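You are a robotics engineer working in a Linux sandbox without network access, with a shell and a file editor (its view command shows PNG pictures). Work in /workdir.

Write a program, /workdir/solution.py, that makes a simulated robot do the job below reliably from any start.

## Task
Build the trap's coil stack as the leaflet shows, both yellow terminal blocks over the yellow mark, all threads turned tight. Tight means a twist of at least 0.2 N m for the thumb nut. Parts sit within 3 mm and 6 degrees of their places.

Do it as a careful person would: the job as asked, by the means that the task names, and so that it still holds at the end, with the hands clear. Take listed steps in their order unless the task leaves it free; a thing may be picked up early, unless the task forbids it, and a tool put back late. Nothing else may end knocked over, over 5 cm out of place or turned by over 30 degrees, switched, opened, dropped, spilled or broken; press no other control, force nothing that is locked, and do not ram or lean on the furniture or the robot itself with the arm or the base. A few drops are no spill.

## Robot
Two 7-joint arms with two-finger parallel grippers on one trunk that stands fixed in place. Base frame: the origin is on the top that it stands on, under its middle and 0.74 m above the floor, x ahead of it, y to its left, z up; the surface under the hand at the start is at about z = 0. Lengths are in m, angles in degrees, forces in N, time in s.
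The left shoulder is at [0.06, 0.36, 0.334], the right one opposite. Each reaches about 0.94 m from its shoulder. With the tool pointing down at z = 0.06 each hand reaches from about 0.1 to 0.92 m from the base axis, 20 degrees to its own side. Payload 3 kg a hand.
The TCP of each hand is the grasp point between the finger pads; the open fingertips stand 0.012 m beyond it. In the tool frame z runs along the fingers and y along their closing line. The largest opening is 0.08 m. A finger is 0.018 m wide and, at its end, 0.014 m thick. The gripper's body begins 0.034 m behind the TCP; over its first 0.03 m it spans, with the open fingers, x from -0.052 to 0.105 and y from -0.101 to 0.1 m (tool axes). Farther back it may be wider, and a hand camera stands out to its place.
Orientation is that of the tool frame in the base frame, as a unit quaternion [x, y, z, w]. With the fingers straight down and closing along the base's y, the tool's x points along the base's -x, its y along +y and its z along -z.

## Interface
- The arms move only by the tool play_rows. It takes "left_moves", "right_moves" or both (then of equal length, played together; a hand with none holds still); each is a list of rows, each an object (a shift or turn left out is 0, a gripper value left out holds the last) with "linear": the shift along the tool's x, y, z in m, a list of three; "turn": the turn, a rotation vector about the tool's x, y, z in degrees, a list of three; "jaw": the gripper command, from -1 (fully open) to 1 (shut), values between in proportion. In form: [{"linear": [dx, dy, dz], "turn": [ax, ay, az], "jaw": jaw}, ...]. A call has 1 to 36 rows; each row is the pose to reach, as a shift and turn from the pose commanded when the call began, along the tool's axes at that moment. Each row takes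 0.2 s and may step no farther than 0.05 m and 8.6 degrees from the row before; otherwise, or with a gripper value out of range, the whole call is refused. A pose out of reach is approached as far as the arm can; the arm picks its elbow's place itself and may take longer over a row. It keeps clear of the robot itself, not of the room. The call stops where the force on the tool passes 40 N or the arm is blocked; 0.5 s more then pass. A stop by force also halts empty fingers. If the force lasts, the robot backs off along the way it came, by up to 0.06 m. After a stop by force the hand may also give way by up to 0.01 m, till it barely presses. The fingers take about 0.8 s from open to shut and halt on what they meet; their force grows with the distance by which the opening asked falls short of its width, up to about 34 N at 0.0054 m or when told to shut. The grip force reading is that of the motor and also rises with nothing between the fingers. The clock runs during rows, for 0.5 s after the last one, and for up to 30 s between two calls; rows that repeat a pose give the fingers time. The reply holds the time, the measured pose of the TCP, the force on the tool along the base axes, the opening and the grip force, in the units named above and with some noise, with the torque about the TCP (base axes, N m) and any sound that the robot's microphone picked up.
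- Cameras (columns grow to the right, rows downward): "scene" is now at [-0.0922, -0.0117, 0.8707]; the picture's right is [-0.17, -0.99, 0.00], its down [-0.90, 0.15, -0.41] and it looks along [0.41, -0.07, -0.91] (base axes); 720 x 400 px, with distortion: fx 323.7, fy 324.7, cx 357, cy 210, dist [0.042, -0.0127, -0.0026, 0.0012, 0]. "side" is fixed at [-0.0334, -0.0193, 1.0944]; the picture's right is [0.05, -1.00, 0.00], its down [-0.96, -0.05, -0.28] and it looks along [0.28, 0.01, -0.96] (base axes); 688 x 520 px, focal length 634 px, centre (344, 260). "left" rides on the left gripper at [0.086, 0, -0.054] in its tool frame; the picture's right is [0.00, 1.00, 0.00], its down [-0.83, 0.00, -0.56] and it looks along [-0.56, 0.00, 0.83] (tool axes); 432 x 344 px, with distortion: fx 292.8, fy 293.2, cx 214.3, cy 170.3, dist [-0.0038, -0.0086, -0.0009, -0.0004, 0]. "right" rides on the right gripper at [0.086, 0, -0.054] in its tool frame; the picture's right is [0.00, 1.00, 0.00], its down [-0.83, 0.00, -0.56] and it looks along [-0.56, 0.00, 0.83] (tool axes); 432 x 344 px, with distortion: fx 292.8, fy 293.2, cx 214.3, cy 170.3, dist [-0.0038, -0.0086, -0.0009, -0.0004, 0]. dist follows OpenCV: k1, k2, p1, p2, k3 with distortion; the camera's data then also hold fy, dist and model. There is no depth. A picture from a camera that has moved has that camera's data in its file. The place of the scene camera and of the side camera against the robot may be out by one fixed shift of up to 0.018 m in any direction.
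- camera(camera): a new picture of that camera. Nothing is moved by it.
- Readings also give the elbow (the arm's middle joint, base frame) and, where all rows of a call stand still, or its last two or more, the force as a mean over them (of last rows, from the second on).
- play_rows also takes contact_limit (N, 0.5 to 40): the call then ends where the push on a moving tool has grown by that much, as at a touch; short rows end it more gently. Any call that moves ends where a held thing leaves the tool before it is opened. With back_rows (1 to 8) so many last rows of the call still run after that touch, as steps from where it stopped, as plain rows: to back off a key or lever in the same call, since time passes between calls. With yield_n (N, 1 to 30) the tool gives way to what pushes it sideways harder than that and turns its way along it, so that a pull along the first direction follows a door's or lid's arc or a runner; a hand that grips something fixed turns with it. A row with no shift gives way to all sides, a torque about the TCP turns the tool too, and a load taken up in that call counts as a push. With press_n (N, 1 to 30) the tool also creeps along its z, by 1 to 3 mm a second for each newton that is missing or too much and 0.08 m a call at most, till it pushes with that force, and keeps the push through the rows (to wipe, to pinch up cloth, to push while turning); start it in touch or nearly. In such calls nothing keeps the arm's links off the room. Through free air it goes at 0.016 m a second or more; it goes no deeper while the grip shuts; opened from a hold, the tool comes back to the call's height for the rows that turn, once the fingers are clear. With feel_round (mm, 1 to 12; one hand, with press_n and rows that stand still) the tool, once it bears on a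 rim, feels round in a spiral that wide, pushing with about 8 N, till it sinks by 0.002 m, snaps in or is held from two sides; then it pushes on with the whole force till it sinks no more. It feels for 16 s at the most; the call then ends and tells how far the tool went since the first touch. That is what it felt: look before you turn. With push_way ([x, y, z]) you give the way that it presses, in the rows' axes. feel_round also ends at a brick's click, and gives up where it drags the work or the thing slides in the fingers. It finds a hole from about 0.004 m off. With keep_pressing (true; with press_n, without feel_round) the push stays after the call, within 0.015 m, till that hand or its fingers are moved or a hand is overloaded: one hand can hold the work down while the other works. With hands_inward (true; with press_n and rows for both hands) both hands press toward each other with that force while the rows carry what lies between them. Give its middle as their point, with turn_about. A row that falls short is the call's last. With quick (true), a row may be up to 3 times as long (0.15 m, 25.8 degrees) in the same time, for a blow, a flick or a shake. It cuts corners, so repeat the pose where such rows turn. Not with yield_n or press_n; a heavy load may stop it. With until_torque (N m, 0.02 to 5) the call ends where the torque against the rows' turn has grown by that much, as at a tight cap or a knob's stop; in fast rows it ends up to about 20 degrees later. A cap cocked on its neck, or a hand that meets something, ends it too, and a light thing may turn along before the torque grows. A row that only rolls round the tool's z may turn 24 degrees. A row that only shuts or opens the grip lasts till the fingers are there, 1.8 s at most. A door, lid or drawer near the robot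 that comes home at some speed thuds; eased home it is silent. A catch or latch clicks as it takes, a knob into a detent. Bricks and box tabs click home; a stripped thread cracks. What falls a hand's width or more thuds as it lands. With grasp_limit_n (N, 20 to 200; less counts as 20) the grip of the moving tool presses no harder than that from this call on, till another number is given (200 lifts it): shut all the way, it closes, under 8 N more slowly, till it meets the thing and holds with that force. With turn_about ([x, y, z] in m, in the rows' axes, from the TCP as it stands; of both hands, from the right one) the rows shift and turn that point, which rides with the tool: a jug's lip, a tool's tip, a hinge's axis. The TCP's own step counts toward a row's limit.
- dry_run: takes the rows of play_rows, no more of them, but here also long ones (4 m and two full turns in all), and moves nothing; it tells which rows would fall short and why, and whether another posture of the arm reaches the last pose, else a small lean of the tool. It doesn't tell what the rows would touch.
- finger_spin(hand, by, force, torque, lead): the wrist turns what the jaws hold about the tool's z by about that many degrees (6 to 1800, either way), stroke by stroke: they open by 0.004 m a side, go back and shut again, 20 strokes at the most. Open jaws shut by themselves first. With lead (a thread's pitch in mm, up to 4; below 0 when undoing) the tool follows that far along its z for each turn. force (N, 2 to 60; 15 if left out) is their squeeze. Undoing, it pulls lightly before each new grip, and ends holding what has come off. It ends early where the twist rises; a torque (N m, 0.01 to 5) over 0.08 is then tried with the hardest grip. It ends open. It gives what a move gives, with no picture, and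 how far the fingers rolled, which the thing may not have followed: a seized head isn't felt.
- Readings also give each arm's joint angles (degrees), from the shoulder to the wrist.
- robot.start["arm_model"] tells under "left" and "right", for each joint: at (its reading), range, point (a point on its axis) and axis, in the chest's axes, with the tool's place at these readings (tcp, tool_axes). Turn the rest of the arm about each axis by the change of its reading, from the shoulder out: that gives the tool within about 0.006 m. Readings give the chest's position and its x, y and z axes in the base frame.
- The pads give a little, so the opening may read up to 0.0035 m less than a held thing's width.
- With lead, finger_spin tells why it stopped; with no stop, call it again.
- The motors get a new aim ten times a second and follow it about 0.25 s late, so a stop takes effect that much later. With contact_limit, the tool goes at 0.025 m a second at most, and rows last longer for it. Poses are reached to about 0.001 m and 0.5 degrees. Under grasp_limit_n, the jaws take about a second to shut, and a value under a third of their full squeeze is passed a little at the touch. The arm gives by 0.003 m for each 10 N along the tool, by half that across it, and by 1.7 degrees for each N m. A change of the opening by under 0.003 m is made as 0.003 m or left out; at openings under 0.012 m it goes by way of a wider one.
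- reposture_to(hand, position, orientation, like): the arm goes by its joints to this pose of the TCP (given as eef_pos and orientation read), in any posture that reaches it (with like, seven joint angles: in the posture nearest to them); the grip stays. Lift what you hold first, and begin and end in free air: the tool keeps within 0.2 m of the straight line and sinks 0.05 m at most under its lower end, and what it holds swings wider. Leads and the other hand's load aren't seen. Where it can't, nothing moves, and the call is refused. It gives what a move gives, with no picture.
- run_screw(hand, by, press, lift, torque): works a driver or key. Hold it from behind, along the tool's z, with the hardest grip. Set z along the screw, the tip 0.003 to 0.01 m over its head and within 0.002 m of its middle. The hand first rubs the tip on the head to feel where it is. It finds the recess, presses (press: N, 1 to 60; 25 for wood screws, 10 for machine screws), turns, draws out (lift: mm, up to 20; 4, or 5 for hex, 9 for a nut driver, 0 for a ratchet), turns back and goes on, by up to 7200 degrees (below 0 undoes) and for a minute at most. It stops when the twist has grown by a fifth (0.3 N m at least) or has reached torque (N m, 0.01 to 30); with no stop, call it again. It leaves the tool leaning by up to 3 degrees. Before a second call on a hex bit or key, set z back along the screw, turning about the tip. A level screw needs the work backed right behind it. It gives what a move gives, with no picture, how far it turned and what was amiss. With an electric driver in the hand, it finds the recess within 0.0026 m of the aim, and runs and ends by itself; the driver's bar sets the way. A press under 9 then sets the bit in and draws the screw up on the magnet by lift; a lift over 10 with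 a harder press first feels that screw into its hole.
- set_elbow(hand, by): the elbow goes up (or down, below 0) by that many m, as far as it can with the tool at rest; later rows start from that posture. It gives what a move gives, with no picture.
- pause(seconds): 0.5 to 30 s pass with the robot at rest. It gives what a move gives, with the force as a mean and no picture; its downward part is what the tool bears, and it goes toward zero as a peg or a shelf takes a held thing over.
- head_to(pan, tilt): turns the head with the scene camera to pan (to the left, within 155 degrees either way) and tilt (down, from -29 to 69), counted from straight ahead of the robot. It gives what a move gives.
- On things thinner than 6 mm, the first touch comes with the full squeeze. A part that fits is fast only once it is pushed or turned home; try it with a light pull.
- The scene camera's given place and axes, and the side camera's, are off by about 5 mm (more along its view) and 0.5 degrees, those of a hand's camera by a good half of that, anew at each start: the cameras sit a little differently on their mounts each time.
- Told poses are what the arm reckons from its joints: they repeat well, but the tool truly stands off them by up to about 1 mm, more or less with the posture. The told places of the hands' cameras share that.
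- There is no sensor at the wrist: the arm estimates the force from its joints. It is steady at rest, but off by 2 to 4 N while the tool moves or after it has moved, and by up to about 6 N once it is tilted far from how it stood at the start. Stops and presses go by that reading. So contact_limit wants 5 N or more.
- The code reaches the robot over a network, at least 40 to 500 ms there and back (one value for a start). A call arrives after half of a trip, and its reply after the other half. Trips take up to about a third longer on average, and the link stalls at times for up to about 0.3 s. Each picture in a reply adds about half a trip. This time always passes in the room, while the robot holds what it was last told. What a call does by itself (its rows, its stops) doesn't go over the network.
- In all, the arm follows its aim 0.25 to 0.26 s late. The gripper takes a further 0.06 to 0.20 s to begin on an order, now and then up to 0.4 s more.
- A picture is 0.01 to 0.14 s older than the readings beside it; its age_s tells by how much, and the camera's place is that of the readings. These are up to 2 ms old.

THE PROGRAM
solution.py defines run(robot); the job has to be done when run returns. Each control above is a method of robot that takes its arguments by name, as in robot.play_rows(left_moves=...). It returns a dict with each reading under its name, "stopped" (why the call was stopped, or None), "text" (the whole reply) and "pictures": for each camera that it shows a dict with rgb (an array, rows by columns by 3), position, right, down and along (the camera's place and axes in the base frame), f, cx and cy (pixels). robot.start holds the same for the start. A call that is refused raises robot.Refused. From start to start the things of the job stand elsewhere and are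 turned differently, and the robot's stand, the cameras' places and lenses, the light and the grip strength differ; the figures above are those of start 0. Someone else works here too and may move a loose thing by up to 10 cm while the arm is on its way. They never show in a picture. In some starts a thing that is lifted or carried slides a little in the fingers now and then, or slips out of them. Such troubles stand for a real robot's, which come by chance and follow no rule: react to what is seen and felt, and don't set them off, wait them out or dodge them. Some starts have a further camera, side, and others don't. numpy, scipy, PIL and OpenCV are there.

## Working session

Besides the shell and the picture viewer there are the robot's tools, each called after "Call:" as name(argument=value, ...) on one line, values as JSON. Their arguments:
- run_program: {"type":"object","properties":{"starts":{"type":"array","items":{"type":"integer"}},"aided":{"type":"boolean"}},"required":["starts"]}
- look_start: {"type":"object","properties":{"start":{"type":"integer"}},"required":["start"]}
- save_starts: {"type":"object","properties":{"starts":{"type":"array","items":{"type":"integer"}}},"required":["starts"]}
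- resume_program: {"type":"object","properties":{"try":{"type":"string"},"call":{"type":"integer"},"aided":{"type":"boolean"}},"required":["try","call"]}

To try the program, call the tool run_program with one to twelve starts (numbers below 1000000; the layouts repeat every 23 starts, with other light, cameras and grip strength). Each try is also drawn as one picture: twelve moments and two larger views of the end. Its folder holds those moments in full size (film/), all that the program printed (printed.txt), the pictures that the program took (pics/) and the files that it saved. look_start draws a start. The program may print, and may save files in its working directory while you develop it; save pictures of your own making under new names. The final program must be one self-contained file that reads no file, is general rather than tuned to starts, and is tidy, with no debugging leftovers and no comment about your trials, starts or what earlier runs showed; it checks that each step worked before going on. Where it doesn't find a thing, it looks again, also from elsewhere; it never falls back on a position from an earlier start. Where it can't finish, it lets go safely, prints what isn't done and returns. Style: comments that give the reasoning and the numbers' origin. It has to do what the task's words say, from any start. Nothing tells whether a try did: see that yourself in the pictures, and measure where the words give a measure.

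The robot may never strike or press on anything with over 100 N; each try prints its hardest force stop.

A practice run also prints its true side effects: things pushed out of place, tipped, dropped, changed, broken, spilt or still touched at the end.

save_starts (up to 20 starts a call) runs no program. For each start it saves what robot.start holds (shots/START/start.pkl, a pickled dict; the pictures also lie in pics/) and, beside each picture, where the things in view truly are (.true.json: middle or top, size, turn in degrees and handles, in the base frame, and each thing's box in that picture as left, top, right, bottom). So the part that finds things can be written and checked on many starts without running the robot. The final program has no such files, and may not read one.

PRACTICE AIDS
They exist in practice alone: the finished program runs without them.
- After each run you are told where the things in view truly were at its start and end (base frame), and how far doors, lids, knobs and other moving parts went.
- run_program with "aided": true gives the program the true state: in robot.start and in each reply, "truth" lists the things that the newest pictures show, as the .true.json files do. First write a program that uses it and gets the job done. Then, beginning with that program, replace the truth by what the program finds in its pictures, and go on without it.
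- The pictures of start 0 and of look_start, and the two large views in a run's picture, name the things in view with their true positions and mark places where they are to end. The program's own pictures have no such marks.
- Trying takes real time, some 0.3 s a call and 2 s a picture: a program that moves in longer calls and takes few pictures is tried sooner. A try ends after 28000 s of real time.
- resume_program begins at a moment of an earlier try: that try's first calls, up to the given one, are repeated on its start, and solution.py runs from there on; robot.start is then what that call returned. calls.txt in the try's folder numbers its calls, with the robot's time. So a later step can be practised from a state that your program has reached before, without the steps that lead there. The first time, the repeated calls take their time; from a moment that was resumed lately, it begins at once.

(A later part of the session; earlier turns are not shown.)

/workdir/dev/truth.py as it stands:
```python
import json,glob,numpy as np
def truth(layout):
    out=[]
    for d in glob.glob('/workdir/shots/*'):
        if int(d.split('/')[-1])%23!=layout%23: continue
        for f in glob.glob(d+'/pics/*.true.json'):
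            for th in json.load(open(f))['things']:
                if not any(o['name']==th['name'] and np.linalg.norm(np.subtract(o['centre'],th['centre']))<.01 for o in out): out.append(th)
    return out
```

```bash
cd /workdir && cat src/60_job.py
```

```text
# ---------------------------------------------------------------- building

LIFT = 0.07  # the hand looks at a part from this far off its grip, and lifts it that far
HOVER = ROD_TOP * MM + 0.02  # the height of a part's underside for the last look at the rods
# The hand stands upright if it can; leaning, it gets at parts beside the robot's own columns.
# At either end of this range it would meet the table: with its camera, or with its back.
TILTS = (0, 15, -15, -27, 30, 45, 55)

Pick = collections.namedtuple("Pick", "cost arm thing tilt grasp held joints")
Entry = collections.namedtuple("Entry", "cost joints place drop")


def over(grasp, share=1.0):
    """Where the hand comes from and lifts to: midway between straight up and back along the fingers."""
    way = np.array([0, 0, 1]) - grasp[:3, 2]
    return shift(*way / np.linalg.norm(way) * LIFT * share) @ grasp


def grasps(thing, tilt):
    """The ways to take a part with a hand that leans by tilt: a cost, the tool's pose, and the part in it."""
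    kind, lean, low = thing.kind, math.radians(abs(tilt)), 2.5 * MM
    if thing.upright():
        # Hard by a column, a small part can only be had with the fingertips, which stop short of it.
        depths = [(0, kind.tips)] + ([(4 * MM, low), (8 * MM, low)] if tilt == max(TILTS) and kind.small else [])
        ways = [(short / 0.005, thing, thing.pose @ turn("z", hand_turn) @ shift(short, 0, tips))
                for hand_turn in kind.hand_turns for short, tips in depths]
    elif tilt < 45:  # a toppled part is righted by taking it with one lean and setting it down with the other
        ways = []
    elif thing.lying():  # by the end that is to come up, which for a sleeve is either
        ends = [Thing(kind, thing.middle() @ turn("x", end) @ shift(z=-kind.half[2])) for end in (0, 180)]
        ways = [(0, end, end.footing() @ shift(0.006, 0, low)) for end in ends[:1 if kind is NUT else 2]]
    else:
        ways = [(0, thing, thing.footing() @ turn("z", hand_turn) @ shift(z=low)) for hand_turn in kind.hand_turns]
    # The pads are 17 mm long and 18 mm wide, with their middle 3.5 mm beyond the TCP.
    tool = shift(z=0.0085 * math.cos(lean) + 0.009 * math.sin(lean)) @ DOWN @ turn("y", tilt) @ shift(z=-0.0035)
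    return [(cost, tips @ tool, Thing(kind, inv(tips @ tool) @ part.pose)) for cost, part, tips in ways]


def spinnable(nut):
    """A nut has to sit on the hand's axis to be spun."""
    return slant(DOWN @ nut.pose) < 4 and math.hypot(*nut.pose[:2, 3]) < 2.5 * MM


class Job(Bench):
    """Takes the parts and puts them in their places."""

    def choose_pick(self, things, place, tilts=TILTS):
        """The best way to take one of these parts; if a place is given, with the way on to there."""
        best = None
        for tilt in tilts:
            if best and best.cost < 2.5 + abs(tilt) / 15:  # good enough that more lean cannot pay
                break
            picks = []
            for arm, thing in itertools.product(self.arms, things):
                space = self.space(arm, thing.kind.opening, without=thing)
                for cost, grasp, held in grasps(thing, tilt):
                    found = space.reach(over(grasp), grasp, arm.joints())
                    if found:
                        cost += found[0] + abs(tilt) / 15 + 0.5 * (arm is not self.active) - thing.merit
                        picks.append(Pick(cost, arm, thing, tilt, grasp, held, found[1]))
            entries = {}
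            for pick in sorted(picks, key=lambda each: each.cost):
                if place is not None:
                    # A round part sits alike in all of an arm's grips, so one entry tells for all.
                    key = id(pick) if pick.held.kind.period else (pick.arm, *pick.held.pose[:3, 3].round(3))
                    if key not in entries:
                        entries[key] = self.choose_entry(pick.arm, pick.held, place)
                    if entries[key] is None:
                        continue
                    pick = pick._replace(cost=pick.cost + entries[key].cost / 2)
                if best is None or pick.cost < best.cost:
                    best = pick
        return best

    def choose_entry(self, arm, held, place):
        """The best way to bring a held part down to its place, or None.

        A sleeve is let go a little early, before the rod's tip meets the palm."""
        kind = held.kind
        if kind is NUT and not spinnable(held):
            return None
        space = self.space(arm, kind.opening, held)
        for drop in (0.006, 0.01, 0.016, 0.024, 0.034) if kind is SLEEVE else (0.0,):
            entries = []
            for angle in range(0, 360, kind.period or 15):
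                seat = arm.base @ place @ turn("z", angle) @ inv(held.pose)
                found = space.reach(raised(seat, HOVER - place[2, 3]), raised(seat, drop), arm.joints())
                if found:
                    entries.append(Entry(*found, place @ turn("z", angle), drop))
            if entries:
                return min(entries, key=lambda entry: entry.cost)
        return None

    def approach(self, pick):
        """Goes over the part, looks again since it may have been moved, and comes down round it.

        Gives the part as it will sit in the tool."""
        arm, kind = pick.arm, pick.thing.kind
        if abs(arm.opening - kind.opening) > 2 * MM:
            arm.set_jaws(kind.opening)
        self.travel(arm, pick.joints)
        options = sorted(((size_of(offset(pick.grasp, grasp)), thing, grasp, held)
                          for thing in self.note(arm.view()) if thing.kind is kind
                          for _, grasp, held in grasps(thing, pick.tilt)), key=lambda each: each[0])
        options = [each[1:] for each in options if each[0] < 0.03]
        arm.barred.append(over(pick.grasp))  # not to be tried again if it fails from here
        if not options:
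            self.loose = [each for each in self.loose if each is not pick.thing]
            raise Trouble(f"the {kind.name} is not where it was")
        for thing, grasp, held in options:
            way = [over(grasp, 0.5), grasp]
            if self.allows(arm, way, without=thing) and arm.would_reach(way):
                break
        else:
            raise Trouble(f"the {kind.name} needs another grip")
        arm.slide(way[0])
        if arm.feel(grasp) and arm.feel(grasp) and size_of(offset(grasp, arm.aim)) > 2.5 * MM:
            raise Trouble(f"the fingers met something over the {kind.name}")
        arm.barred.pop()
        self.loose = [each for each in self.loose if each is not thing]
        return held

    def take(self, pick):
        arm, kind = pick.arm, pick.thing.kind
        held = self.approach(pick)
        arm.set_jaws(0, grasp_limit_n=20 if kind is CELL else 200)  # glass gets the gentlest grip
        if not arm.grips(kind):
            raise Trouble(f"the jaws shut to {arm.read('finger_gap') / MM:.0f} mm, which is not a {kind.name}")
        arm.held, self.dropped = held, None
        if arm.slide(over(arm.aim)):
            raise Trouble(f"the {kind.name} caught on something")

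    def allows(self, arm, poses, opening=None, without=None):
        """Whether the arm can go straight from pose to pose."""
        path = arm.joints()[None]
        for pose in poses:
            path = np.vstack([path, arm.linkage.follow(path[-1], pose)])
        return self.space(arm, opening, without=without).allows(path)

    def check_grip(self, arm, view):
        """Measures how the part sits in the fingers. It can slide and turn only between the pads.

        It may have slid farther than a fit reaches, so the fit starts from several places."""
        tool, held = arm.pose(), arm.held
        grooved = not held.kind.period and slant(DOWN @ held.pose) < 5  # the pads' grooves centre it
        spread = spreads(0.15, 0.3, 2, 0.3, 0.3, 0) if grooved else spreads(2, 0.3, 1, 0.3, 1.5, 0.7)
        pose, share = refine(view, held.kind.solids, tool @ held.pose, spread, 2.5 * MM, tool)
        if share < 0.6:
            starts = [shift(x * MM, 0, z * MM) @ turn("y", pitch) @ held.pose
                      for x, z, pitch in itertools.product((0, -4, 4, -9, 9), (0, -4, 4), (0, -7, 7))]
            other = max((refine(view, held.kind.solids, tool @ start, spread, 2.5 * MM, tool) for start in starts),
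                        key=lambda each: each[1])
            if other[1] > share + 0.1:
                pose, share = other
        if share < 0.45:
            raise Trouble(f"the {held.kind.name} cannot be made out in the fingers")
        held.pose = inv(tool) @ pose
        view.cover(apply(pose, held.kind.corners))

    def check_base(self, arm, view):
        """The base's pose as seen from here, since the arm's own error changes with its posture."""
        pose, share = refine(view, BASE.solids + self.screens(), arm.base, spreads(1.5, 1.5, 0.5, 0, 0, 0.3), 3.5 * MM)
        return pose if share > 0.5 else arm.base

    def put(self, arm, entry):
        """Brings the held part over the rods, aims it by sight and lowers it by feel."""
        kind = arm.held.kind
        self.travel(arm, entry.joints)
        rise = HOVER - entry.place[2, 3]
        for _ in range(3):
            view = arm.view()
            self.check_grip(arm, view)
            seat = self.check_base(arm, view) @ entry.place @ inv(arm.held.pose)
            way = [raised(seat, rise - 0.015), raised(seat, entry.drop)]
            if not self.allows(arm, way, kind.opening) or kind is NUT and not spinnable(arm.held):
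                raise Trouble(f"the {kind.name} cannot go on as it is held")
            if self.lower(arm, seat, entry):
                return self.let_go(arm, kind, seat, rise)
            print(f"The {kind.name} did not go on; aiming anew.")
            arm.slide(at_height(arm.aim, seat[2, 3] + rise))
        raise Trouble(f"the {kind.name} does not go on")

    def let_go(self, arm, kind, seat, rise):
        """Leaves a part on the stack, a nut only once it is tight, and takes the hand up."""
        arm.held, self.dropped, self.last_seen = None, kind, seat[:3, 3]  # until it is seen in its place
        if kind is NUT:
            self.tighten(arm, seat)
        arm.set_jaws(kind.opening)
        arm.slide(at_height(arm.aim, seat[2, 3] + rise))

    def lower(self, arm, seat, entry):
        """Lowers the held part over the rods' tips, or into the pocket, and on to its seat."""
        kind = arm.held.kind
        end = 0.006 if kind is NUT else entry.drop  # a nut's thread takes 6 mm over its seat

        def height():
            return arm.pose()[2, 3] - seat[2, 3]

        def down_to(mark, newtons):  # a stop leaves the hand where the rods have drawn it
            return arm.feel(at_height(arm.aim, seat[2, 3] + mark), newtons)

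        if kind is CELL:
            self.tuck(arm, seat)
        else:
            tips = ROD_TOP * MM - entry.place[2, 3]
            arm.slide(raised(seat, tips + 0.005))
            # The rods' tips taper over 3.5 mm; a part that stops on them twice is not over its holes.
            if all(down_to(tips - 0.007, 7) and height() > tips - 0.004 for _ in range(2)):
                if not arm.feel_for_hole():
                    return False
        for _ in range(5):  # rubbing can stop it on the way
            before = height()
            if not down_to(end - 1 * MM, 7 if kind in (CELL, NUT) else 12) or height() > before - 0.3 * MM:
                break
        # Sight gives a part's height in the fingers to 3 mm. A sleeve well on its rod slides down by itself.
        return height() < (0.036 if kind is SLEEVE else end + (2.5 if kind is NUT else 4.5) * MM)

    def tuck(self, arm, seat):
        """Starts the cell into its pocket, which is only 2 mm longer than it.

        One end goes in first, well short of its wall, and is drawn up to that wall. The other
        end is then sure to clear its own wall."""
        cell, held = seat @ arm.held.pose, arm.held.pose
        far = -np.sign(held[0, 0])  # the end away from the camera, so that the camera rises
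        corner = shift(far * 0.035)

        def tool(along, height, lean):
            return cell @ shift(far * along, 0, height) @ corner @ turn("y", far * lean) @ inv(held @ corner)

        arm.slide(tool(-3 * MM, 0.015, 6))
        if arm.feel(tool(-3 * MM, 0.006, 6)) and arm.aim[2, 3] > tool(-3 * MM, 0.008, 6)[2, 3]:
            return
        arm.slide(tool(4 * MM, 0.006, 6), 0.001, contact_limit=6)
        along = far * (inv(cell @ corner) @ arm.pose() @ held @ corner)[0, 3]
        arm.feel(tool(along - 0.5 * MM, 0.005, 0))

    def tighten(self, arm, seat):
        """Spins a nut down its M6 thread (1 mm a turn) until it takes half again the 0.2 N m asked for."""
        for _ in range(8):
            stopped = arm.call("finger_spin", hand=arm.name, by=1800, force=15, torque=0.3, lead=1.0)["stopped"]
            arm.aim = arm.pose()
            if "torque" in (stopped or ""):
                return
            # The hand sinks a little faster than the nut, so it is set back before it meets the plate.
            arm.set_jaws(NUT.opening)
            arm.slide(at_height(arm.aim, seat[2, 3] + 3 * MM))
        raise Trouble("a nut did not come tight")

    def sits(self, arm, view, part):
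        """Whether the picture shows the part in its place."""
        place = self.check_base(arm, view) @ part.pose
        pose, share = refine(view, part.kind.solids, place, spreads(0.7, 0.7, 2, 0.5, 0.5, 0.5), 3 * MM)
        error = offset(place, pose)
        return share > 0.45 and np.linalg.norm(error[:3]) < 3.5 * MM and np.linalg.norm(error[3:]) < math.radians(4)

    def verify(self, arm, part):
        """Checks by sight that a part is in its place, from up to three sides."""
        if self.sits(arm, arm.view(), part):
            return True
        for choice in (1, 2):
            look = self.look_at(apply(self.base, part.pose[:3, 3]), 0.19, choice)
            if look and self.sits(*look, part):
                return True
        return False

    def set_down(self, arm, place):
        """Puts the held part on a free spot, as upright as the hand can, to be taken afresh from there."""
        held, kind = arm.held, arm.held.kind
        tilt = np.clip(math.degrees(math.atan2(held.pose[0, 2], -held.pose[2, 2])), min(TILTS), max(TILTS))
        part = Thing(kind, DOWN @ turn("y", tilt) @ held.pose)
        tool = shift(*-part.footing()[:3, 3]) @ DOWN @ turn("y", tilt)  # with the part on the origin
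        space = self.space(arm, kind.opening, held)
        spots = np.array(list(itertools.product(np.arange(0.24, 0.62, 0.04), np.arange(-0.52, 0.53, 0.04), [0.01])))
        room = distances(spots, space.blocks + space.own + space.other) - kind.radius
        cost = np.linalg.norm(spots - arm.aim[:3, 3], axis=1) - 6 * np.minimum(room, 0.07)
        usable = (room > 0.02) & (apply(inv(self.leaflet), spots)[:, 1] < 0) & self.on_mat(spots)
        for x, y, _ in spots[usable][cost[usable].argsort()]:
            seats = [level(x, y, 0, yaw) @ tool for yaw in range(0, 360, 30)]
            options = [(*found, seat) for seat in seats if (found := space.reach(over(seat), seat, arm.joints()))]
            if options:
                _, joints, seat = min(options, key=lambda each: each[0])
                thing = Thing(kind, seat @ held.pose)
                if thing.upright():  # it settles flat
                    thing.pose = at_height(thing.footing(), 0)
                if place is None or not thing.upright() or self.choose_pick([thing], place, tilts=[0]):
                    break
        else:
            raise Trouble(f"there is no room to set the {kind.name} down")
        self.travel(arm, joints)
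        arm.slide(raised(seat, 0.025))
        for _ in range(3):  # until the table bears it
            if not arm.feel(raised(seat, -2 * MM)) or arm.aim[2, 3] < seat[2, 3] + 3 * MM:
                break
        arm.held = None
        arm.set_jaws(kind.opening)
        self.loose.append(thing)
        arm.slide(over(seat))

    def rise(self, arm):
        """Goes straight up off the rods, or out from among the parts the way it came."""
        if arm.shut and not arm.held:
            arm.set_jaws(np.clip(arm.read("finger_gap") + 0.015, 0.03, 0.08))
        if apart(arm.aim, self.base) < 0.17:
            goal = at_height(arm.aim, HOVER + 0.03)
        else:
            goal = over(arm.aim, (0.085 - arm.aim[2, 3]) / LIFT)
        if goal[2, 3] > arm.aim[2, 3] + 8 * MM:
            arm.slide(goal)

    def attempt(self, kind, place):
        """One go at a step. Gives whether the part is then in its place."""
        things = [thing for thing in self.loose if thing.kind is kind]
        # What has come to lie on the base or the stack is in the way of its fellows.
        things = [thing for thing in things if thing.lowest() > 3 * MM] or things
        threaded = [thing for thing in things if kind is NUT and apart(thing.pose, self.base @ place) < 6 * MM]
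        pick = (self.choose_pick(threaded, None, [0]) or self.choose_pick(things, place)
                or self.choose_pick(things, None))
        if pick is None:
            # What is in the way may be only an old or false sighting, so all that is forgotten.
            self.loose = [each for each in self.loose if apart(each.pose, things[0].pose) > 0.1]
            self.last_seen = things[0].pose[:3, 3]
            for arm in self.arms:
                arm.barred.clear()
            raise Trouble(f"neither arm can reach the {kind.name}")
        arm, self.last_seen = pick.arm, pick.thing.pose[:3, 3]
        if pick.thing in threaded:
            self.let_go(arm, kind, arm.base @ place @ inv(self.approach(pick).pose), HOVER - place[2, 3])
        else:
            self.take(pick)
            entry = self.choose_entry(arm, arm.held, place)
            if entry is None:
                self.set_down(arm, place)
                return False
            self.put(arm, entry)
        if not self.verify(arm, Thing(kind, place)):
            raise Trouble(f"the {kind.name} does not show in its place")
        return True

    def recover(self, kind, place):
        """Frees the hand after some trouble. Gives whether the part has ended in its place after all."""
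        arm = self.active
        if arm is None:
            return False
        if arm.lost_at is not None:
            self.dropped, self.last_seen, arm.lost_at = kind, arm.lost_at[:3, 3], None
        self.rise(arm)
        if arm.held:
            self.set_down(arm, place)
        elif self.dropped and self.last_seen is not None:
            there = apart(shift(*self.last_seen), self.base @ place) < 0.05
            if there and kind is not NUT and self.verify(arm, Thing(kind, place)):
                return True
            self.look_for_parts(self.last_seen, 0.27)
        return False

    def get_ready(self):
        for _ in range(3):
            try:
                return self.survey()
            except Trouble as trouble:
                print(f"Looking again: {trouble}.")
        raise Trouble("the bench could not be surveyed")

    def do_step(self, kind, place):
        self.last_seen, troubled = None, False
        for arm in self.arms:
            arm.barred.clear()
        for _ in range(30):
            try:
                if not troubled and not self.search_for(kind, self.last_seen):
                    break
                if self.recover(kind, place) if troubled else self.attempt(kind, place):
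                    self.built.append(Thing(kind, place))
                    self.dropped = None
                    return
                troubled = False
            except Trouble as trouble:
                print(f"Trying again: {trouble}.")
                troubled = True
        raise Trouble(f"the {kind.name} could not be " + ("put on" if troubled else "found"))

    def stand_down(self):
        """Leaves nothing in the hands, and takes them out of the way."""
        for _ in range(3):
            try:
                if self.active and self.leaflet is not None:
                    self.rise(self.active)
                    if self.active.held:
                        self.set_down(self.active, None)
                return self.park()
            except Trouble as trouble:
                print(f"While standing down: {trouble}.")


def run(robot):
    job = Job(robot)
    try:
        job.get_ready()
        for kind, place in STEPS:
            job.do_step(kind, place)
    except Trouble as trouble:
        print(f"Giving up: {trouble}.")
    job.stand_down()
    missing = [kind.name for kind, _ in STEPS[len(job.built):]]
    print(f"Not put on: {', '.join(missing)}." if missing else "The stack is built and its four nuts are tight.")
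```

```bash
cd /workdir && cat src/20_vision.py
```

```text
# ---------------------------------------------------------------- seeing

NEAREST = 0.01  # what is nearer to a camera than this is out of its view


def sample(image, pixels):
    """The image's values at these pixel places (any leading shape)."""
    flat = pixels.astype(np.float32).reshape(len(pixels), -1, 2)
    values = cv2.remap(image, flat, None, cv2.INTER_LINEAR, borderMode=cv2.BORDER_REPLICATE)
    return values.reshape(pixels.shape[:-1] + image.shape[2:])


def blur(image, sigma):
    return cv2.GaussianBlur(image, (0, 0), sigma)


def edge_field(image, faint):
    """Each pixel's edge as a vector of twice its direction, near 1 long wherever it is not faint.

    So an edge counts the same whatever its contrast and whichever side is the brighter."""
    dx, dy = (cv2.Sobel(image, cv2.CV_32F, *order, scale=1 / 8) for order in ((1, 0), (0, 1)))
    field = np.dstack([(dx * dx - dy * dy).sum(2), 2 * (dx * dy).sum(2)])
    return field / ((dx * dx + dy * dy).sum(2) + faint ** 2)[..., None]


class View:
    """A picture and its camera. mount is the error in the camera's told place, once known."""

    def __init__(self, picture, mount=np.eye(4)):
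        self.image = blur(picture["rgb"].astype(np.float32), 0.6)
        self.size = np.array(self.image.shape[1::-1])
        self.focal = np.array([picture["f"], picture.get("fy", picture["f"])])
        self.centre = np.array([picture["cx"], picture["cy"]])
        self.lens = np.array(picture.get("dist", np.zeros(5)), float)
        axes = np.stack([picture[name] for name in ("right", "down", "along")], 1)
        self.told = frame(Rotation.from_matrix(axes).as_matrix(), picture["position"])
        self.pose = self.told @ mount
        self.open = np.zeros(self.image.shape[:2], np.float32)  # 1 where nothing known is in the way
        self.open[3:-3, 3:-3] = 1
        self.logs = np.log(self.image + 4)
        self.colour = self.logs @ np.array([[1, 0, 0], [-1, -1, 1], [0, 1, 0]], np.float32)

    def pixels(self, points):
        """Where points given in the camera's own frame show (OpenCV's lens model, kept to where it holds)."""
        plain = points[..., :2] / np.maximum(points[..., 2:], NEAREST)
        x, y = np.moveaxis(np.clip(plain, -1.3, 1.3), -1, 0)
        k1, k2, p1, p2, k3 = self.lens
        r2 = x * x + y * y
        k = r2 * (k1 + r2 * (k2 + r2 * k3))
        bent = np.stack([x * k + 2 * p1 * x * y + p2 * (r2 + 2 * x * x),
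                         y * k + 2 * p2 * x * y + p1 * (r2 + 2 * y * y)], -1)
        return (plain + bent) * self.focal + self.centre

    def project(self, points):
        return self.pixels(apply(inv(self.pose), points))

    def on_plane(self, pixels, height):
        """Where these pixels meet a level plane."""
        matrix = np.array([[self.focal[0], 0, self.centre[0]], [0, self.focal[1], self.centre[1]], [0, 0, 1]])
        rays = cv2.undistortPoints(np.array(pixels, float).reshape(-1, 1, 2), matrix, self.lens)[:, 0]
        rays = np.c_[rays, np.ones(len(rays))] @ self.pose[:3, :3].T
        return self.pose[:3, 3] + rays * (height - self.pose[2, 3]) / np.minimum(rays[:, 2:], -1e-3)

    def shows(self, points):
        return sample(self.open, self.project(points)) > 0.99

    def patch(self, corners):
        """The pixels behind which the convex thing with these corners lies; it may reach past the camera."""
        points = apply(inv(self.pose), corners)
        front, back = points[points[:, 2] > NEAREST], points[points[:, 2] <= NEAREST]
        cuts = [a + (b - a) * (NEAREST - a[2]) / (b[2] - a[2]) for a in front for b in back]
        mask = np.zeros(self.open.shape, np.uint8)
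        if len(front):
            hull = cv2.convexHull(self.pixels(np.vstack([front, *cuts])).round().astype(np.int32))
            cv2.fillConvexPoly(mask, hull, 1)
        return mask > 0

    def cover(self, corners):
        self.open[cv2.dilate(self.patch(corners).astype(np.uint8), np.ones((5, 5))) > 0] = 0

    def keep_to(self, wanted):
        """Leaves out the pixels that look at places on the table which are not wanted."""
        coarse = np.dstack(np.meshgrid(*(np.arange(2, length, 4) for length in self.size)))
        keep = wanted(self.on_plane(coarse, 0.01)).reshape(coarse.shape[:2]).astype(np.float32)
        self.open *= cv2.resize(keep, tuple(self.size), interpolation=cv2.INTER_NEAREST)

    def mat(self):
        """1 on the mat: the greenest of what shows, and all that joins on to it without an edge.

        Glare and shadow change the mat's colour as much as a part does, but softly."""
        red, blue, _ = np.moveaxis(blur(self.colour, 1.0), 2, 0)
        purple = np.where(np.abs(blue) < 0.55, red + 0.25 * blue, 1)
        green = purple < np.percentile(purple[self.open > 0], 5) + 0.15
        rough = np.linalg.norm(blur(self.logs, 1.2) - blur(self.logs, 2.5), axis=2)
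        smooth = ((rough < 0.008 + 2.5 * np.median(rough)) * self.open).astype(np.uint8)
        _, patches = cv2.connectedComponents(cv2.morphologyEx(cv2.erode(smooth, np.ones((3, 3))), cv2.MORPH_OPEN, np.ones((7, 7))))
        greenness = np.bincount(patches.ravel(), green.ravel()) / np.bincount(patches.ravel())
        return (green | ((greenness > 0.1)[patches] & (patches > 0))).astype(np.float32)

    def tints(self):
        """Each pixel's colour less that of the mat round it, which takes out the light's colour."""
        weight = cv2.erode(self.mat * self.open, np.ones((5, 5)))[..., None]
        small = cv2.resize(np.dstack([self.colour * weight, weight]), None, fx=1 / 8, fy=1 / 8,
                           interpolation=cv2.INTER_AREA)
        small = blur(small, 2) + 0.02 * blur(small, 8) + 1e-4 * small.mean((0, 1))
        return self.colour - cv2.resize(small[..., :3] / (small[..., 3:] + 1e-12), tuple(self.size))

    def strange(self):
        """From 0 on the mat to 1 on other things. Brightness counts least, because of shadows."""
        return np.clip(np.linalg.norm(self.tints * np.float32([16, 7, 2.5]), axis=2) - 1, 0, 1)

    def edges_near(self, pose, solids, window):
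        """For points on a shape's edges, the picture's strongest edge within a window (pixels).

        Gives the points, where their edges are, the normals there, and which have an edge at all.
        The pose is that of the shape in the camera's frame."""
        eye = inv(pose)[:3, 3]
        points, ways = outline(solids, eye, 7 * np.linalg.norm(eye) / self.focal[0])
        at = self.pixels(apply(pose, points))
        along = self.pixels(apply(pose, points + ways * 1e-4)) - at
        length = np.linalg.norm(along, axis=1)
        usable = (sample(self.open, at) > 0.99) & (length > 0.3 * np.median(length))  # not seen end-on
        if not usable.any():
            return points[usable], at[usable], at[usable], usable[usable]
        points, at, along = points[usable], at[usable], (along / (length[:, None] + 1e-12))[usable]
        normal = along[:, ::-1] * [1, -1]
        steps = np.arange(-window - 1, window + 1.01, 0.25)
        lines = at[:, None] + steps[:, None] * normal[:, None]
        profile = sum(sample(self.image, lines + k * along[:, None]) for k in (-1, 0, 1)) / 3
        slope, steps = np.linalg.norm(profile[:, 4:] - profile[:, :-4], axis=2), steps[2:-2]
        peak = (slope[:, 1:-1] >= slope[:, 2:]) & (slope[:, 1:-1] >= slope[:, :-2])
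        merit = peak * slope[:, 1:-1] * np.exp(-(steps[1:-1] / window) ** 2)
        rows, best = np.arange(len(points)), merit.argmax(1) + 1
        before, top, after = (slope[rows, best + k] for k in (-1, 0, 1))
        place = steps[best] + 0.125 * (before - after) / np.minimum(before - 2 * top + after, -1e-6)
        clear = peak.any(1) & (top > 1.5 + 0.03 * profile.mean((1, 2)))  # above the picture's grain
        return points, at + place[:, None] * normal, normal, clear


def fit(views, solids, placing, spread, window):
    """Finds the numbers for which a shape's edges lie best on the edges in the pictures.

    placing(numbers, view) is the shape's pose in that camera's frame; the numbers are expected
    to be 0, give or take spread. Gives them, and the share of edge points that then have an edge
    within a pixel."""
    spread = np.array(spread, float)
    numbers = np.zeros(len(spread))
    for width in np.geomspace(max(window, 2), 1.5, 6):
        matches = [view.edges_near(placing(numbers, view), solids, width) for view in views]
        clear = np.concatenate([match[3] for match in matches])
        if clear.sum() < 8:
            return numbers, 0.0

        def misses(trial):
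            return np.concatenate([((view.pixels(apply(placing(trial, view), points)) - at) * normal).sum(1)
                                   for view, (points, at, normal, _) in zip(views, matches)])[clear]

        miss = misses(numbers)
        slopes = np.stack([(misses(numbers + step) - miss) / 0.01 for step in np.diag(spread) * 0.01], 1)
        change = np.zeros(len(spread))
        for _ in range(5):  # least squares with Cauchy weights, so that stray edges count little
            weight = 1 / (1 + ((miss + slopes @ change) / (width / 3)) ** 2) / (width / 2) ** 2
            change = -np.linalg.solve(slopes.T * weight @ slopes + np.eye(len(spread)),
                                      slopes.T * weight @ miss + numbers / spread)
        numbers = numbers + change * spread
    return numbers, (np.abs(misses(numbers)) < 1).sum() / len(clear)


def spreads(x, y, z, about_x, about_y, about_z):
    """Spreads for fit, from mm and degrees."""
    return np.r_[np.array([x, y, z]) * MM, np.radians([about_x, about_y, about_z])] + 1e-6


def refine(view, solids, pose, spread, leeway, axes=None):
    """The pose near the given one that suits the picture, and the share of its edges that were found.

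    Edges are sought up to leeway (m) away. The spreads count in the frame axes, or in the pose's own."""
    axes = pose if axes is None else axes
    before, after = inv(view.pose) @ axes, inv(axes) @ pose
    window = leeway * view.focal[0] / np.linalg.norm((before @ after)[:3, 3])
    numbers, share = fit([view], solids, lambda six, _: before @ nudge(six) @ after, spread, window)
    return axes @ nudge(numbers) @ after, share


def search(view, alike, half, height):
    """Level poses at which an outline (half sizes; one for a circle) of a part's colour shows, best first.

    The picture is redrawn from above on the outline's plane, and there the outline is tried at
    every place and turn: edges along it, the colour inside it and not round it."""
    cell = float(max(max(half) / 22, (view.pose[2, 3] - height) / view.focal[0], 0.8 * MM))
    border = view.on_plane(np.array(list(itertools.product((0, 0.5, 1), repeat=2))) * view.size, height)[:, :2]
    reach = 1.8 * view.pose[2, 3]  # up to 60 degrees aslant
    low, high = np.clip([border.min(0), border.max(0)], view.pose[:2, 3] - reach, view.pose[:2, 3] + reach)
    margin = int(1.15 * np.linalg.norm(half) / cell) + 6
    xs, ys = (np.arange(a - margin * cell, b + margin * cell, cell) for a, b in zip(low, high))
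    pixels = view.project(np.dstack([*np.meshgrid(xs, ys), np.full((len(ys), len(xs)), height)]))
    shown = sample(view.open, pixels)
    tinted = sample(alike, pixels) * shown
    # Only where there is some of the colour is the costly part done.
    some = cv2.blur(tinted, (int(1.6 * min(half) / cell),) * 2) > 0.15
    _, _, boxes, _ = cv2.connectedComponentsWithStats(cv2.dilate(some.astype(np.uint8), np.ones((5, 5))))
    grid = np.dstack(np.meshgrid(*[np.arange(-margin, margin + 1) * cell] * 2))
    yaws = np.arange(0, 180, math.degrees(2.5 * cell / max(half))) if len(half) == 2 else [0]
    stencils = [stencil(grid @ spin("z", math.radians(yaw))[:2, :2], half, cell, yaw) for yaw in yaws]
    found = []
    for left, top, width, depth, _ in boxes[1:]:
        left, top = max(left - margin, 0), max(top - margin, 0)
        area = np.s_[top:top + depth + 2 * margin, left:left + width + 2 * margin]
        if min(shown[area].shape) <= 2 * margin:
            continue
        layers = np.dstack([edge_field(sample(view.logs, pixels[area]), 0.03) * shown[area][..., None], tinted[area]])
        scores = np.array([cv2.matchTemplate(layers, each, cv2.TM_CCORR) for each in stencils])
        best = scores.max(0)
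        peaks = (best == cv2.dilate(best, np.ones((9, 9)))) & (best > 0.5)
        for row, column in np.argwhere(peaks):
            pose = level(xs[left + margin + column], ys[top + margin + row], 0, yaws[scores[:, row, column].argmax()])
            found.append((best[row, column], pose))
    return [pose for _, pose in sorted(found, key=lambda each: -each[0])]


def stencil(grid, half, cell, yaw):
    """Weights for edge_field and likeness that score about 2 on a perfect outline."""
    if len(half) == 1:
        outside, facing = np.linalg.norm(grid, axis=2) - half[0], np.arctan2(grid[..., 1], grid[..., 0])
    else:
        beyond = np.abs(grid) - half
        outside, facing = beyond.max(2), beyond.argmax(2) * np.pi / 2 + math.radians(yaw)
    rim = np.exp(-(outside / (1.2 * cell)) ** 2)
    inside = (outside < 0) & (outside > -0.5 * min(half))
    around = (outside > 2 * cell) & (outside < 6 * cell)
    return np.dstack([np.cos(2 * facing) * rim / rim.sum(), np.sin(2 * facing) * rim / rim.sum(),
                      inside / inside.sum() - 0.7 * around / around.sum()]).astype(np.float32)


def likeness(view, kind, lenient):
    """From 0 to 1, how well each pixel's colour suits the kind.

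    Small parts are of metal or glass and mirror what is round them. So from close by, where
    their shape tells enough, it pays to be lenient: any colour but the mat's counts for something."""
    suits = np.exp(-(((view.tints - kind.tint) / kind.spread) ** 2).sum(2) / 4)
    least = 0.45 if lenient else 0
    return ((least + (1 - least) * suits) * view.strange).astype(np.float32)


def resemblance(view, kind, pose, alike, amiss):
    """From 0 to 1: the part's colour shows on it, nothing amiss round it, and enough of it is in view."""
    eye = apply(inv(pose), view.pose[:3, 3])
    rim = view.project(apply(pose, outline(kind.solids, eye, 0.004)[0]))
    margin = 3 + 0.1 * np.ptp(rim, axis=0).max()
    pixels = np.dstack(np.meshgrid(*np.linspace(rim.min(0) - margin, rim.max(0) + margin, 48).T))
    behind = apply(inv(pose), view.on_plane(pixels, -0.03))
    hit = np.array([solid.hides(behind, eye).reshape(48, 48) for solid in kind.solids])
    shown, body = sample(view.open, pixels) > 0.99, hit.any(0)
    wide, narrow = (cv2.dilate(body.astype(np.uint8), np.ones((size, size))) for size in (9, 3))
    own, around = hit[0] & ~hit[1:].any(0) & shown, (wide > narrow) & shown
    if own.sum() < 10 or around.sum() < 10 or shown[body].mean() < 0.65:
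        return 0.0
    return sample(alike, pixels)[own].mean() * (1 - sample(amiss, pixels)[around].mean())


def best_fit(view, kind, starts, spread, leeways, axes=None):
    """The best of several fits, each from another pose or with another leeway."""
    return max((refine(view, kind.solids, start, spread, leeway, axes) for start in starts for leeway in leeways),
               key=lambda each: each[1])


def right_way_round(view, kind, pose):
    """An outline leaves two turns, and the yellow patch tells them apart. Gives None if it does not."""
    turns = [pose, pose @ turn("z", 180)]
    patch = (np.array(kind.yellow) + np.outer(range(-8, 9, 2), (1, 0, 0))) * MM
    spots = np.array([apply(each, patch) for each in turns])
    yellowness = np.median(-sample(view.tints, view.project(spots))[..., 1], 1)
    yellowness[view.shows(spots).mean(1) < 0.7] = 0.25  # out of sight: between yes and no
    return turns[yellowness.argmax()] if abs(yellowness[0] - yellowness[1]) > 0.15 else None


def candidates(view, kind, toppled=False):
    """Where a part of this kind may lie on the table; with toppled, also on its side or its head."""
    alike = likeness(view, kind, lenient=kind.small and view.pose[2, 3] < 0.22)
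    for rest, half, height in kind.rests if toppled else kind.rests[:1]:
        for footing in search(view, alike, half, height)[:kind.count + 2]:
            footing = right_way_round(view, kind, footing) if kind.yellow else footing
            if footing is not None:
                pose, share = best_fit(view, kind, [footing @ rest], spreads(4, 4, 0, 0, 0, 5 * (len(half) - 1)),
                                       [3 * MM] if kind.small else [3 * MM, 7 * MM], footing)
                # From aslant a toppled part looks much like a standing one, which is the likelier.
                odds = 1 if slant(rest) < 45 else 0.85
                yield Thing(kind, pose, share, odds * share * resemblance(view, kind, pose, alike, view.strange))


def perched(view, kind):
    """Where a dropped part may have come to rest on other things, at any height up to the rods' tips.

    Its size in the picture tells how high it is. A long part may lean, so its fit starts from many leans."""
    alike = likeness(view, kind, lenient=False)
    leans = [turn("z", way) @ turn("x", lean) @ turn("z", -way)
             for lean, ways in ((0, 1), (11, 6), (24, 10)) for way in np.arange(ways) * 360 / ways]
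    spread = spreads(10, 10, 12, *[8 if kind.period else 1] * 2, 5)
    for floor, (rest, half, height) in itertools.product((0.01, 0.04, 0.07, 0.1), kind.rests):
        for footing in search(view, alike, half, floor + height)[:4 if kind.small else 1]:
            footing = raised(footing, floor)
            starts = [footing @ lean @ rest for lean in (leans if kind.period else leans[:1])]
            pose, _ = best_fit(view, kind, starts, spread, [0.1 * kind.radius + 2 * MM], footing)
            pose = right_way_round(view, kind, pose) if kind.yellow else pose
            if pose is not None:
                pose, share = refine(view, kind.solids, pose, spread, 2.5 * MM, footing)
                if share > 0.5:
                    yield Thing(kind, pose, share, 0.75 * share * resemblance(view, kind, pose, alike, alike / 2))


def sightings(view, things, expected=()):
    """Those candidates that are real. Where they overlap, plates win, and then merit.

    Odd light can spoil a part's colour, so where one is expected its edges are enough."""
    found, taken = [], np.zeros(view.open.shape, bool)
    for thing in sorted(things, key=lambda each: (each.kind.small and each.lowest() < 3 * MM, -each.merit)):
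        due = any(each.kind is thing.kind and apart(each.pose, thing.pose) < 0.015 for each in expected)
        if thing.merit > 0.22 or due and thing.merit > 0.05 and thing.share > 0.6:
            patch = view.patch(apply(thing.pose, thing.kind.solids[0].corners()))
            if taken[patch].mean() < 0.25:
                found.append(thing)
                taken |= patch
    return found


def find_leaflet(view):
    """The level pose of the leaflet's lower edge, or None.

    Every place and turn before the robot is tried: the board's outline has to lie on edges,
    with mat in front of it and none on it."""
    field, mat = blur(edge_field(view.logs, 0.04), 2.5), blur(view.mat, 2)
    points, ways = outline(LEAFLET, np.array([0, 0.16, 1]), 0.035)
    points, ahead = apply(LEAFLET_LEAN, points), apply(LEAFLET_LEAN, points + ways * 0.01)
    across = np.linspace(-0.2, 0.2, 9)
    before = np.c_[across, np.full(9, -0.02), np.zeros(9)]
    board = apply(LEAFLET_LEAN, np.array([(x, y, 0) for x in across for y in (0.02, 0.1)]))
    places = np.array(list(itertools.product(np.arange(0.2, 0.75, 0.01), np.arange(-0.45, 0.45, 0.012), [0])))
    best = (-1, None)
    for yaw in range(-155, -24, 2):
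        def seen(where, some):
            return view.project(where[:, None] + apply(turn("z", yaw), some))

        likely = places[sample(mat, seen(places, before)).mean(1) - sample(mat, seen(places, board)).mean(1) > 0.6]
        if len(likely):
            at = seen(likely, points)
            dx, dy = np.moveaxis(seen(likely, ahead) - at, 2, 0)
            facing = 2 * np.arctan2(dx, -dy)
            score = (sample(field, at) * np.dstack([np.cos(facing), np.sin(facing)])).sum(2).mean(1)
            best = max(best, (score.max(), level(*likely[score.argmax()], yaw)), key=lambda each: each[0])
    if best[1] is None:
        return None
    pose, share = refine(view, LEAFLET, best[1] @ LEAFLET_LEAN, spreads(15, 15, 5, 1.5, 0.5, 3), 0.02, best[1])
    edge = pose @ inv(LEAFLET_LEAN)
    return level(*edge[:2, 3], 0, heading(edge)) if share > 0.45 else None
```

```bash
cd /workdir && cat dev/wrap.py dev/ed.py dev/lib.py build.sh && cat dev/fake.py && ls runs | tail -15
```

```text
# ================================================================ development wrapper
import pickle as _pk, time as _tm, traceback as _tb
np.set_printoptions(precision=2, suppress=True, linewidth=200)
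_LOG = open("log.txt", "w"); _S = dict(job=None, n=0, t0=_tm.time(), t=0.0)
def log(*a): print(f"[{_S['t']:6.1f}|{_tm.time()-_S['t0']:6.0f}]", *a, file=_LOG, flush=True)
def six(a, b): return (offset(a, b) * [1e3, 1e3, 1e3, 57.3, 57.3, 57.3]).round(2)
def state(job):
    return dict(dropped=job.dropped and job.dropped.name, base=job.base, leaflet=job.leaflet, head_error=job.head_error, active=job.active and job.active.name,
                loose=[(t.kind.name, t.pose, t.merit) for t in job.loose], built=[(t.kind.name, t.pose) for t in job.built],
                arms={a.name: dict(mount=a.mount, base=a.base, aim=a.aim, opening=a.opening, held=a.held and (a.held.kind.name, a.held.pose)) for a in job.arms})
def _short(s): return s.replace('the force on the tool changed by as much as was asked', 'TOUCH').split('; the commanded')[0].replace('stopped in ', '').replace(' (left hand)', '').replace(' (right hand)', '')[:140]
class Proxy:
    def __init__(s, r): s._r = r; s.start = r.start; s.Refused = r.Refused
    def __getattr__(s, name):
        def call(**kw):
            try: r = getattr(s._r, name)(**kw)
            except s.Refused as e: log("REFUSED", name, e, *([np.round(_S['job'].arms[0].readings[kw['hand']+'_joint angles']), '->', np.round(kw['like'])] if 'like' in kw else [])); raise
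            _S['t'] = r.get('time_s', _S['t']); _S['n'] += 1
            if name == 'dry_run':
                _S['n'] -= 1
                if 'fall short' in r['text']: log('DRY', r['text'][:170])
            elif name == 'camera':
                pic = _S['pic'] = r['pictures'][kw['camera']]
                _pk.dump(dict(pic=pic, reply={**{k: v for k, v in _S['job'].arms[0].readings.items() if k != 'pictures'}, **{k: v for k, v in r.items() if k != 'pictures'}}, state=state(_S['job'])), open(f"v{_S['n']:03d}.pkl", 'wb'))
                log(f"#{_S['n']} camera", kw['camera'])
            else:
                h = kw.get('hand') or ('left' if 'left_moves' in kw else 'right')
                opts = {k: v for k, v in kw.items() if k not in ('hand', 'position', 'orientation', 'like', 'left_moves', 'right_moves')}
                dq = f"dq={np.abs(np.array(r[h+'_joint angles'])-kw['like']).max():.1f} q={np.round(kw['like'])}" if 'like' in kw else ''
                log(f"#{_S['n']} {name[:6]} {h[0]} {opts or ''} p={np.round(np.array(r[h+'_eef_pos'])*1e3,1)} F={r[h+'_contact_force']} gap={r[h+'_finger_gap']*1e3:.1f}/{r[h+'_finger_force']} {dq} {r.get('fingers rolled','')} {_short(r['stopped'] or '')}", *[l for l in r['text'].split('\n') if 'sound' in l or 'heard' in l or 'felt' in l])
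            return r
        return call
def _spy(owner, name, show):
    f = getattr(owner, name)
    def g(*a, **k):
        t = _tm.time(); r = f(*a, **k); s = show(r, *a, **k)
        if s is not None: log(f"  {name} ({_tm.time()-t:.1f}s)", s)
        return r
    setattr(owner, name, g)
_refine = refine
def refine(view, solids, pose, spread, leeway, axes=None):
    import sys; r = _refine(view, solids, pose, spread, leeway, axes); who = sys._getframe(1).f_code.co_name
    if who not in ('candidates','perched','check_grip','<genexpr>','<listcomp>'):
        ax = pose if axes is None else axes
        log(f"  refine {who}", six(ax, r[0] @ inv(pose) @ ax), f"share {r[1]:.2f}")
    return r
_spy(Bench, 'note', lambda r, *a: '; '.join(f"{t.kind.name.split()[0 if 'coil' in t.kind.name or 'clamp' in t.kind.name else -1]}{f'(s{slant(t.pose):.0f} z{t.lowest()*1e3:.0f})' if slant(t.pose) > 1 or abs(t.lowest()) > .001 else ''} {t.middle()[0,3]*1e3:.1f},{t.middle()[1,3]*1e3:.1f},{heading(t.footing()):.0f} m{t.merit:.2f}" for t in r))
_spy(Bench, 'calibrate', lambda r, s, arm: f"{arm.name} mount {six(np.eye(4), arm.mount)} base {arm.base[:2,3]*1e3} {heading(arm.base):.2f}")
_spy(Job, 'choose_pick', lambda r, *a, **k: r and f"{r.arm.name} {r.thing.kind.name} at {r.thing.pose[:2,3]*1e3} tilt {r.tilt} cost {r.cost:.2f}")
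import sys as _sys
_spy(Job, 'choose_entry', lambda r, *a: None if _sys._getframe(2).f_code.co_name == 'choose_pick' else r and f"cost {r.cost:.2f} turn {heading(r.place):.0f} drop {r.drop}" or 'NONE')
_spy(Space, 'route', lambda r, *a, **k: 'NONE' if r is None else f"{len(r)} postures" if len(r) > 2 else None)
_cg = Job.check_grip
def _cg2(self, arm, view):
    old = arm.held.pose.copy(); _cg(self, arm, view); t = arm.pose()
    sh = _refine(View(_S['pic'], arm.mount), arm.held.kind.solids, t @ arm.held.pose, spreads(0,0,0,0,0,0), 0.001, t)[1]
    log("  grip", arm.held.kind.name, six(np.eye(4), arm.held.pose @ inv(old)), f"share~{sh:.2f}")
Job.check_grip = _cg2
_print = print
def print(*a, **k):
    _print(*a, **k)
    if 'file' not in k: log("PRINT", *a)
_init = Bench.__init__
def _init2(self, robot): _init(self, robot); _S['job'] = self
Bench.__init__ = _init2
_run = run
def run(robot):
    try: _run(Proxy(robot))
    except Exception: print(_tb.format_exc())
    print(f"end t={_S['t']:.0f} real={_tm.time()-_S['t0']:.0f}")
def sub(f,a,b,n=1):
    s=open(f).read(); assert s.count(a)>=1,(f,a); open(f,'w').write(s.replace(a,b) if n==0 else s.replace(a,b,n))
def between(f,a,b,new):
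    s=open(f).read(); i=s.index(a); j=s.index(b,i) if b else len(s); open(f,'w').write(s[:i]+new+s[j:])
H,P,V,K,A,B,J=['/workdir/src/'+n+'.py' for n in('00_head','10_parts','20_vision','30_kin','40_arm','50_bench','60_job')]; W='/workdir/dev/wrap.py'
import glob,pickle,sys,time,json,os
sys.path.insert(0,'/workdir/dev')
for f in sorted(glob.glob('/workdir/src/*.py')): exec(compile(open(f).read(),f,'exec'))
from mont import mont
from truth import truth
np.set_printoptions(precision=3,suppress=True,linewidth=170)
def load(f,mount=np.eye(4)):
    d=pickle.load(open(f,'rb')); v=View(d['pic'],mount); r=d['reply']; v.reply=r; v.name=f
    h=min(('left','right'),key=lambda h:np.linalg.norm(r[h+'_eef_pos']-v.told[:3,3])); v.hand=h
    v.tool=frame(Rotation.from_quat(r[h+'_orientation']).as_matrix(),r[h+'_eef_pos']); v.gap=r[h+'_finger_gap']
    for s in (1,-1):
        v.cover(apply(v.tool,np.array([(x,s*(v.gap/2+y),z) for x in(-.0105,.0105) for y,z in((0,.012),(.014,.012),(0,-.034),(.028,-.034))])))
    return v
def draw(v,items,s=2,gain=1.3):
    im=np.clip(cv2.resize(v.image[:,:,::-1],None,fx=s,fy=s,interpolation=cv2.INTER_CUBIC)*gain,0,255)
    im=(im*(.6+.4*cv2.resize(v.open,None,fx=s,fy=s))[...,None]).astype(np.uint8)
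    for solids,pose,*txt in items:
        M=inv(v.pose)@pose; P,at,n,ok=v.edges_near(M,solids,1.5); uv=v.pixels(apply(M,P)); ok=ok&(np.linalg.norm(uv-at,axis=1)<1)
        for u,o in zip(uv,ok): cv2.circle(im,tuple(((u*s+(s-1)/2)*8).astype(int)),8,(0,255,0) if o else (0,0,255),-1,cv2.LINE_AA,3)
        if txt: cv2.putText(im,txt[0],tuple((v.project(pose[:3,3])*s).astype(int)),0,.45,(0,255,255),1)
    return im
KN={k.name:k for k in KINDS}
def loadv(run,n):
    d=pickle.load(open(f'/workdir/runs/{run}/v{n:03d}.pkl','rb')); r=d['reply']; st=d['state']; v0=View(d['pic'])
    h=min(('left','right'),key=lambda h:np.linalg.norm(r[h+'_eef_pos']-v0.told[:3,3]))
    if v0.size[0]!=432: v0.pose[:3,3]+=st['head_error']; v0.st=st; return v0
    v=load(f'/workdir/runs/{run}/v{n:03d}.pkl',st['arms'][h]['mount']); v.st=st; v.arm=st['arms'][h]; return v
def revive(v):
    "A Job in the state that a logged picture was taken in"
    class R:
        class Refused(Exception): pass
        start=None
    r=R(); lay=pickle.load(open('/workdir/shots/0/start.pkl','rb')); r.start=lay
    j=Job(r); st=v.st; j.arms[0].readings.update(getattr(v,'reply',{}))
    j.base,j.leaflet,j.head_error=st['base'],st['leaflet'],st['head_error']
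    j.dropped=KN.get(st.get('dropped'))
    j.built=[Thing(KN[k],p) for k,p in st['built']]; j.loose=[]
    for k,p,m in st['loose']:
        t=Thing(KN[k],p); t.merit=m; j.loose.append(t)
    for a in j.arms:
        s=st['arms'][a.name]; a.mount,a.base,a.aim,a.opening=s['mount'],s['base'],s['aim'],s['opening']
        a.held=s['held'] and Thing(KN[s['held'][0]],s['held'][1])
        if st['active']==a.name: j.active=a
    return j
#!/bin/sh
# ./build.sh [extra dev files]  |  ./build.sh final
cd /workdir
if [ "$1" = final ]; then cat src/*.py > solution.py; else cat src/*.py dev/wrap.py "$@" > solution.py; fi
python -m py_compile solution.py && rm -rf __pycache__; wc -l solution.py
# offline planning test: a Job with true poses and a kinematic stand-in for the robot
exec(open('/workdir/dev/lib.py').read())
class Fake:
    class Refused(Exception): pass
    def __init__(s,layout): s.start=pickle.load(open(f'/workdir/shots/{layout}/start.pkl','rb'))
def true_base(layout):
    b=pickle.load(open('/workdir/dev/bases.pkl','rb'))[layout%23]
    xs=min((.35,.30),key=lambda x:abs(x-b[0,3])); ys=.135 if layout%23==12 else round(b[1,3]/.05)*.05
    return level(xs,ys,0,-135 if layout%23==12 else -90)
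def make(layout):
    j=Job(Fake(layout)); T=truth(layout); K={k.name:k for k in KINDS}
    lf=[t for t in T if t['name']=='leaflet'][0]
    def setq(a,q): a.readings[a.name+'_joint angles']=list(q)
    j.setq=setq; j.moves=[]
    def swing(a):
        def f(q): j.moves.append(np.abs(q-a.joints()).max()); setq(a,q); return True
        return f
    for a in j.arms: a.swing=swing(a)
    for a in j.arms: a.parked=FOLDED.copy(); setq(a,FOLDED)
    j.leaflet=level(*lf['centre'][:2],0,lf['yaw'])@shift(y=-.0965); j.base=true_base(layout)
    for a in j.arms: a.base=j.base
    j.loose=[Thing(K[t['name']],level(*t['centre'][:2],0,t['yaw'] if K[t['name']].period else 0)) for t in T if t['name'] in K]
    return j
if __name__=='__main__':
  for layout in map(int,sys.argv[1:]):
    t0=time.time(); j=make(layout); out=[]
    for a in j.arms:
        o=j.viewpoints(a,j.base[:3,3]+[0,0,.03],.28); out.append(f'views {len(o)}')
    for kind,place in STEPS:
        things=[t for t in j.loose if t.kind is kind]
        if not things: out.append('?'); j.built.append(Thing(kind,place)); continue
        try:
            p=j.choose_pick(things,place); relay=''
            if p is None: p=j.choose_pick(things,None); relay='RELAY'
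            if p is None: out.append(kind.name+' NONE'); j.loose.remove(things[0]); j.built.append(Thing(kind,place)); continue
            a=p.arm; a.opening=kind.opening; j.travel(a,p.joints); j.loose.remove(p.thing); a.held=p.held; e=None
            if not relay: e=j.choose_entry(a,p.held,place); j.travel(a,e.joints)
            a.held=None
            out.append(f"{kind.name.split()[0 if 'coil' in kind.name else -1][:3]}:{a.name[0]}{p.tilt or ''}{'s%.0f'%(1e3*np.linalg.norm(p.held.pose[:3,3])) if p.tilt==55 else ''}/{p.cost:.1f}"+(f"/{e.cost:.1f}"+(f"/d{e.drop*1e3:.0f}" if e.drop else '') if e else relay))
        except Trouble as tr: out.append(f'{kind.name} TROUBLE {tr}'); a.held=None; j.setq(a,a.parked)
        j.built.append(Thing(kind,place))
    print(layout,f'{time.time()-t0:.0f}s',len(j.moves),' '.join(out),flush=True)
017_start11
018_start1
018_start11
019_start116
019_start117
019_start118
019_start123
019_start126
019_start127
019_start129
019_start130
019_start132
019_start133
019_start134
019_start135
```

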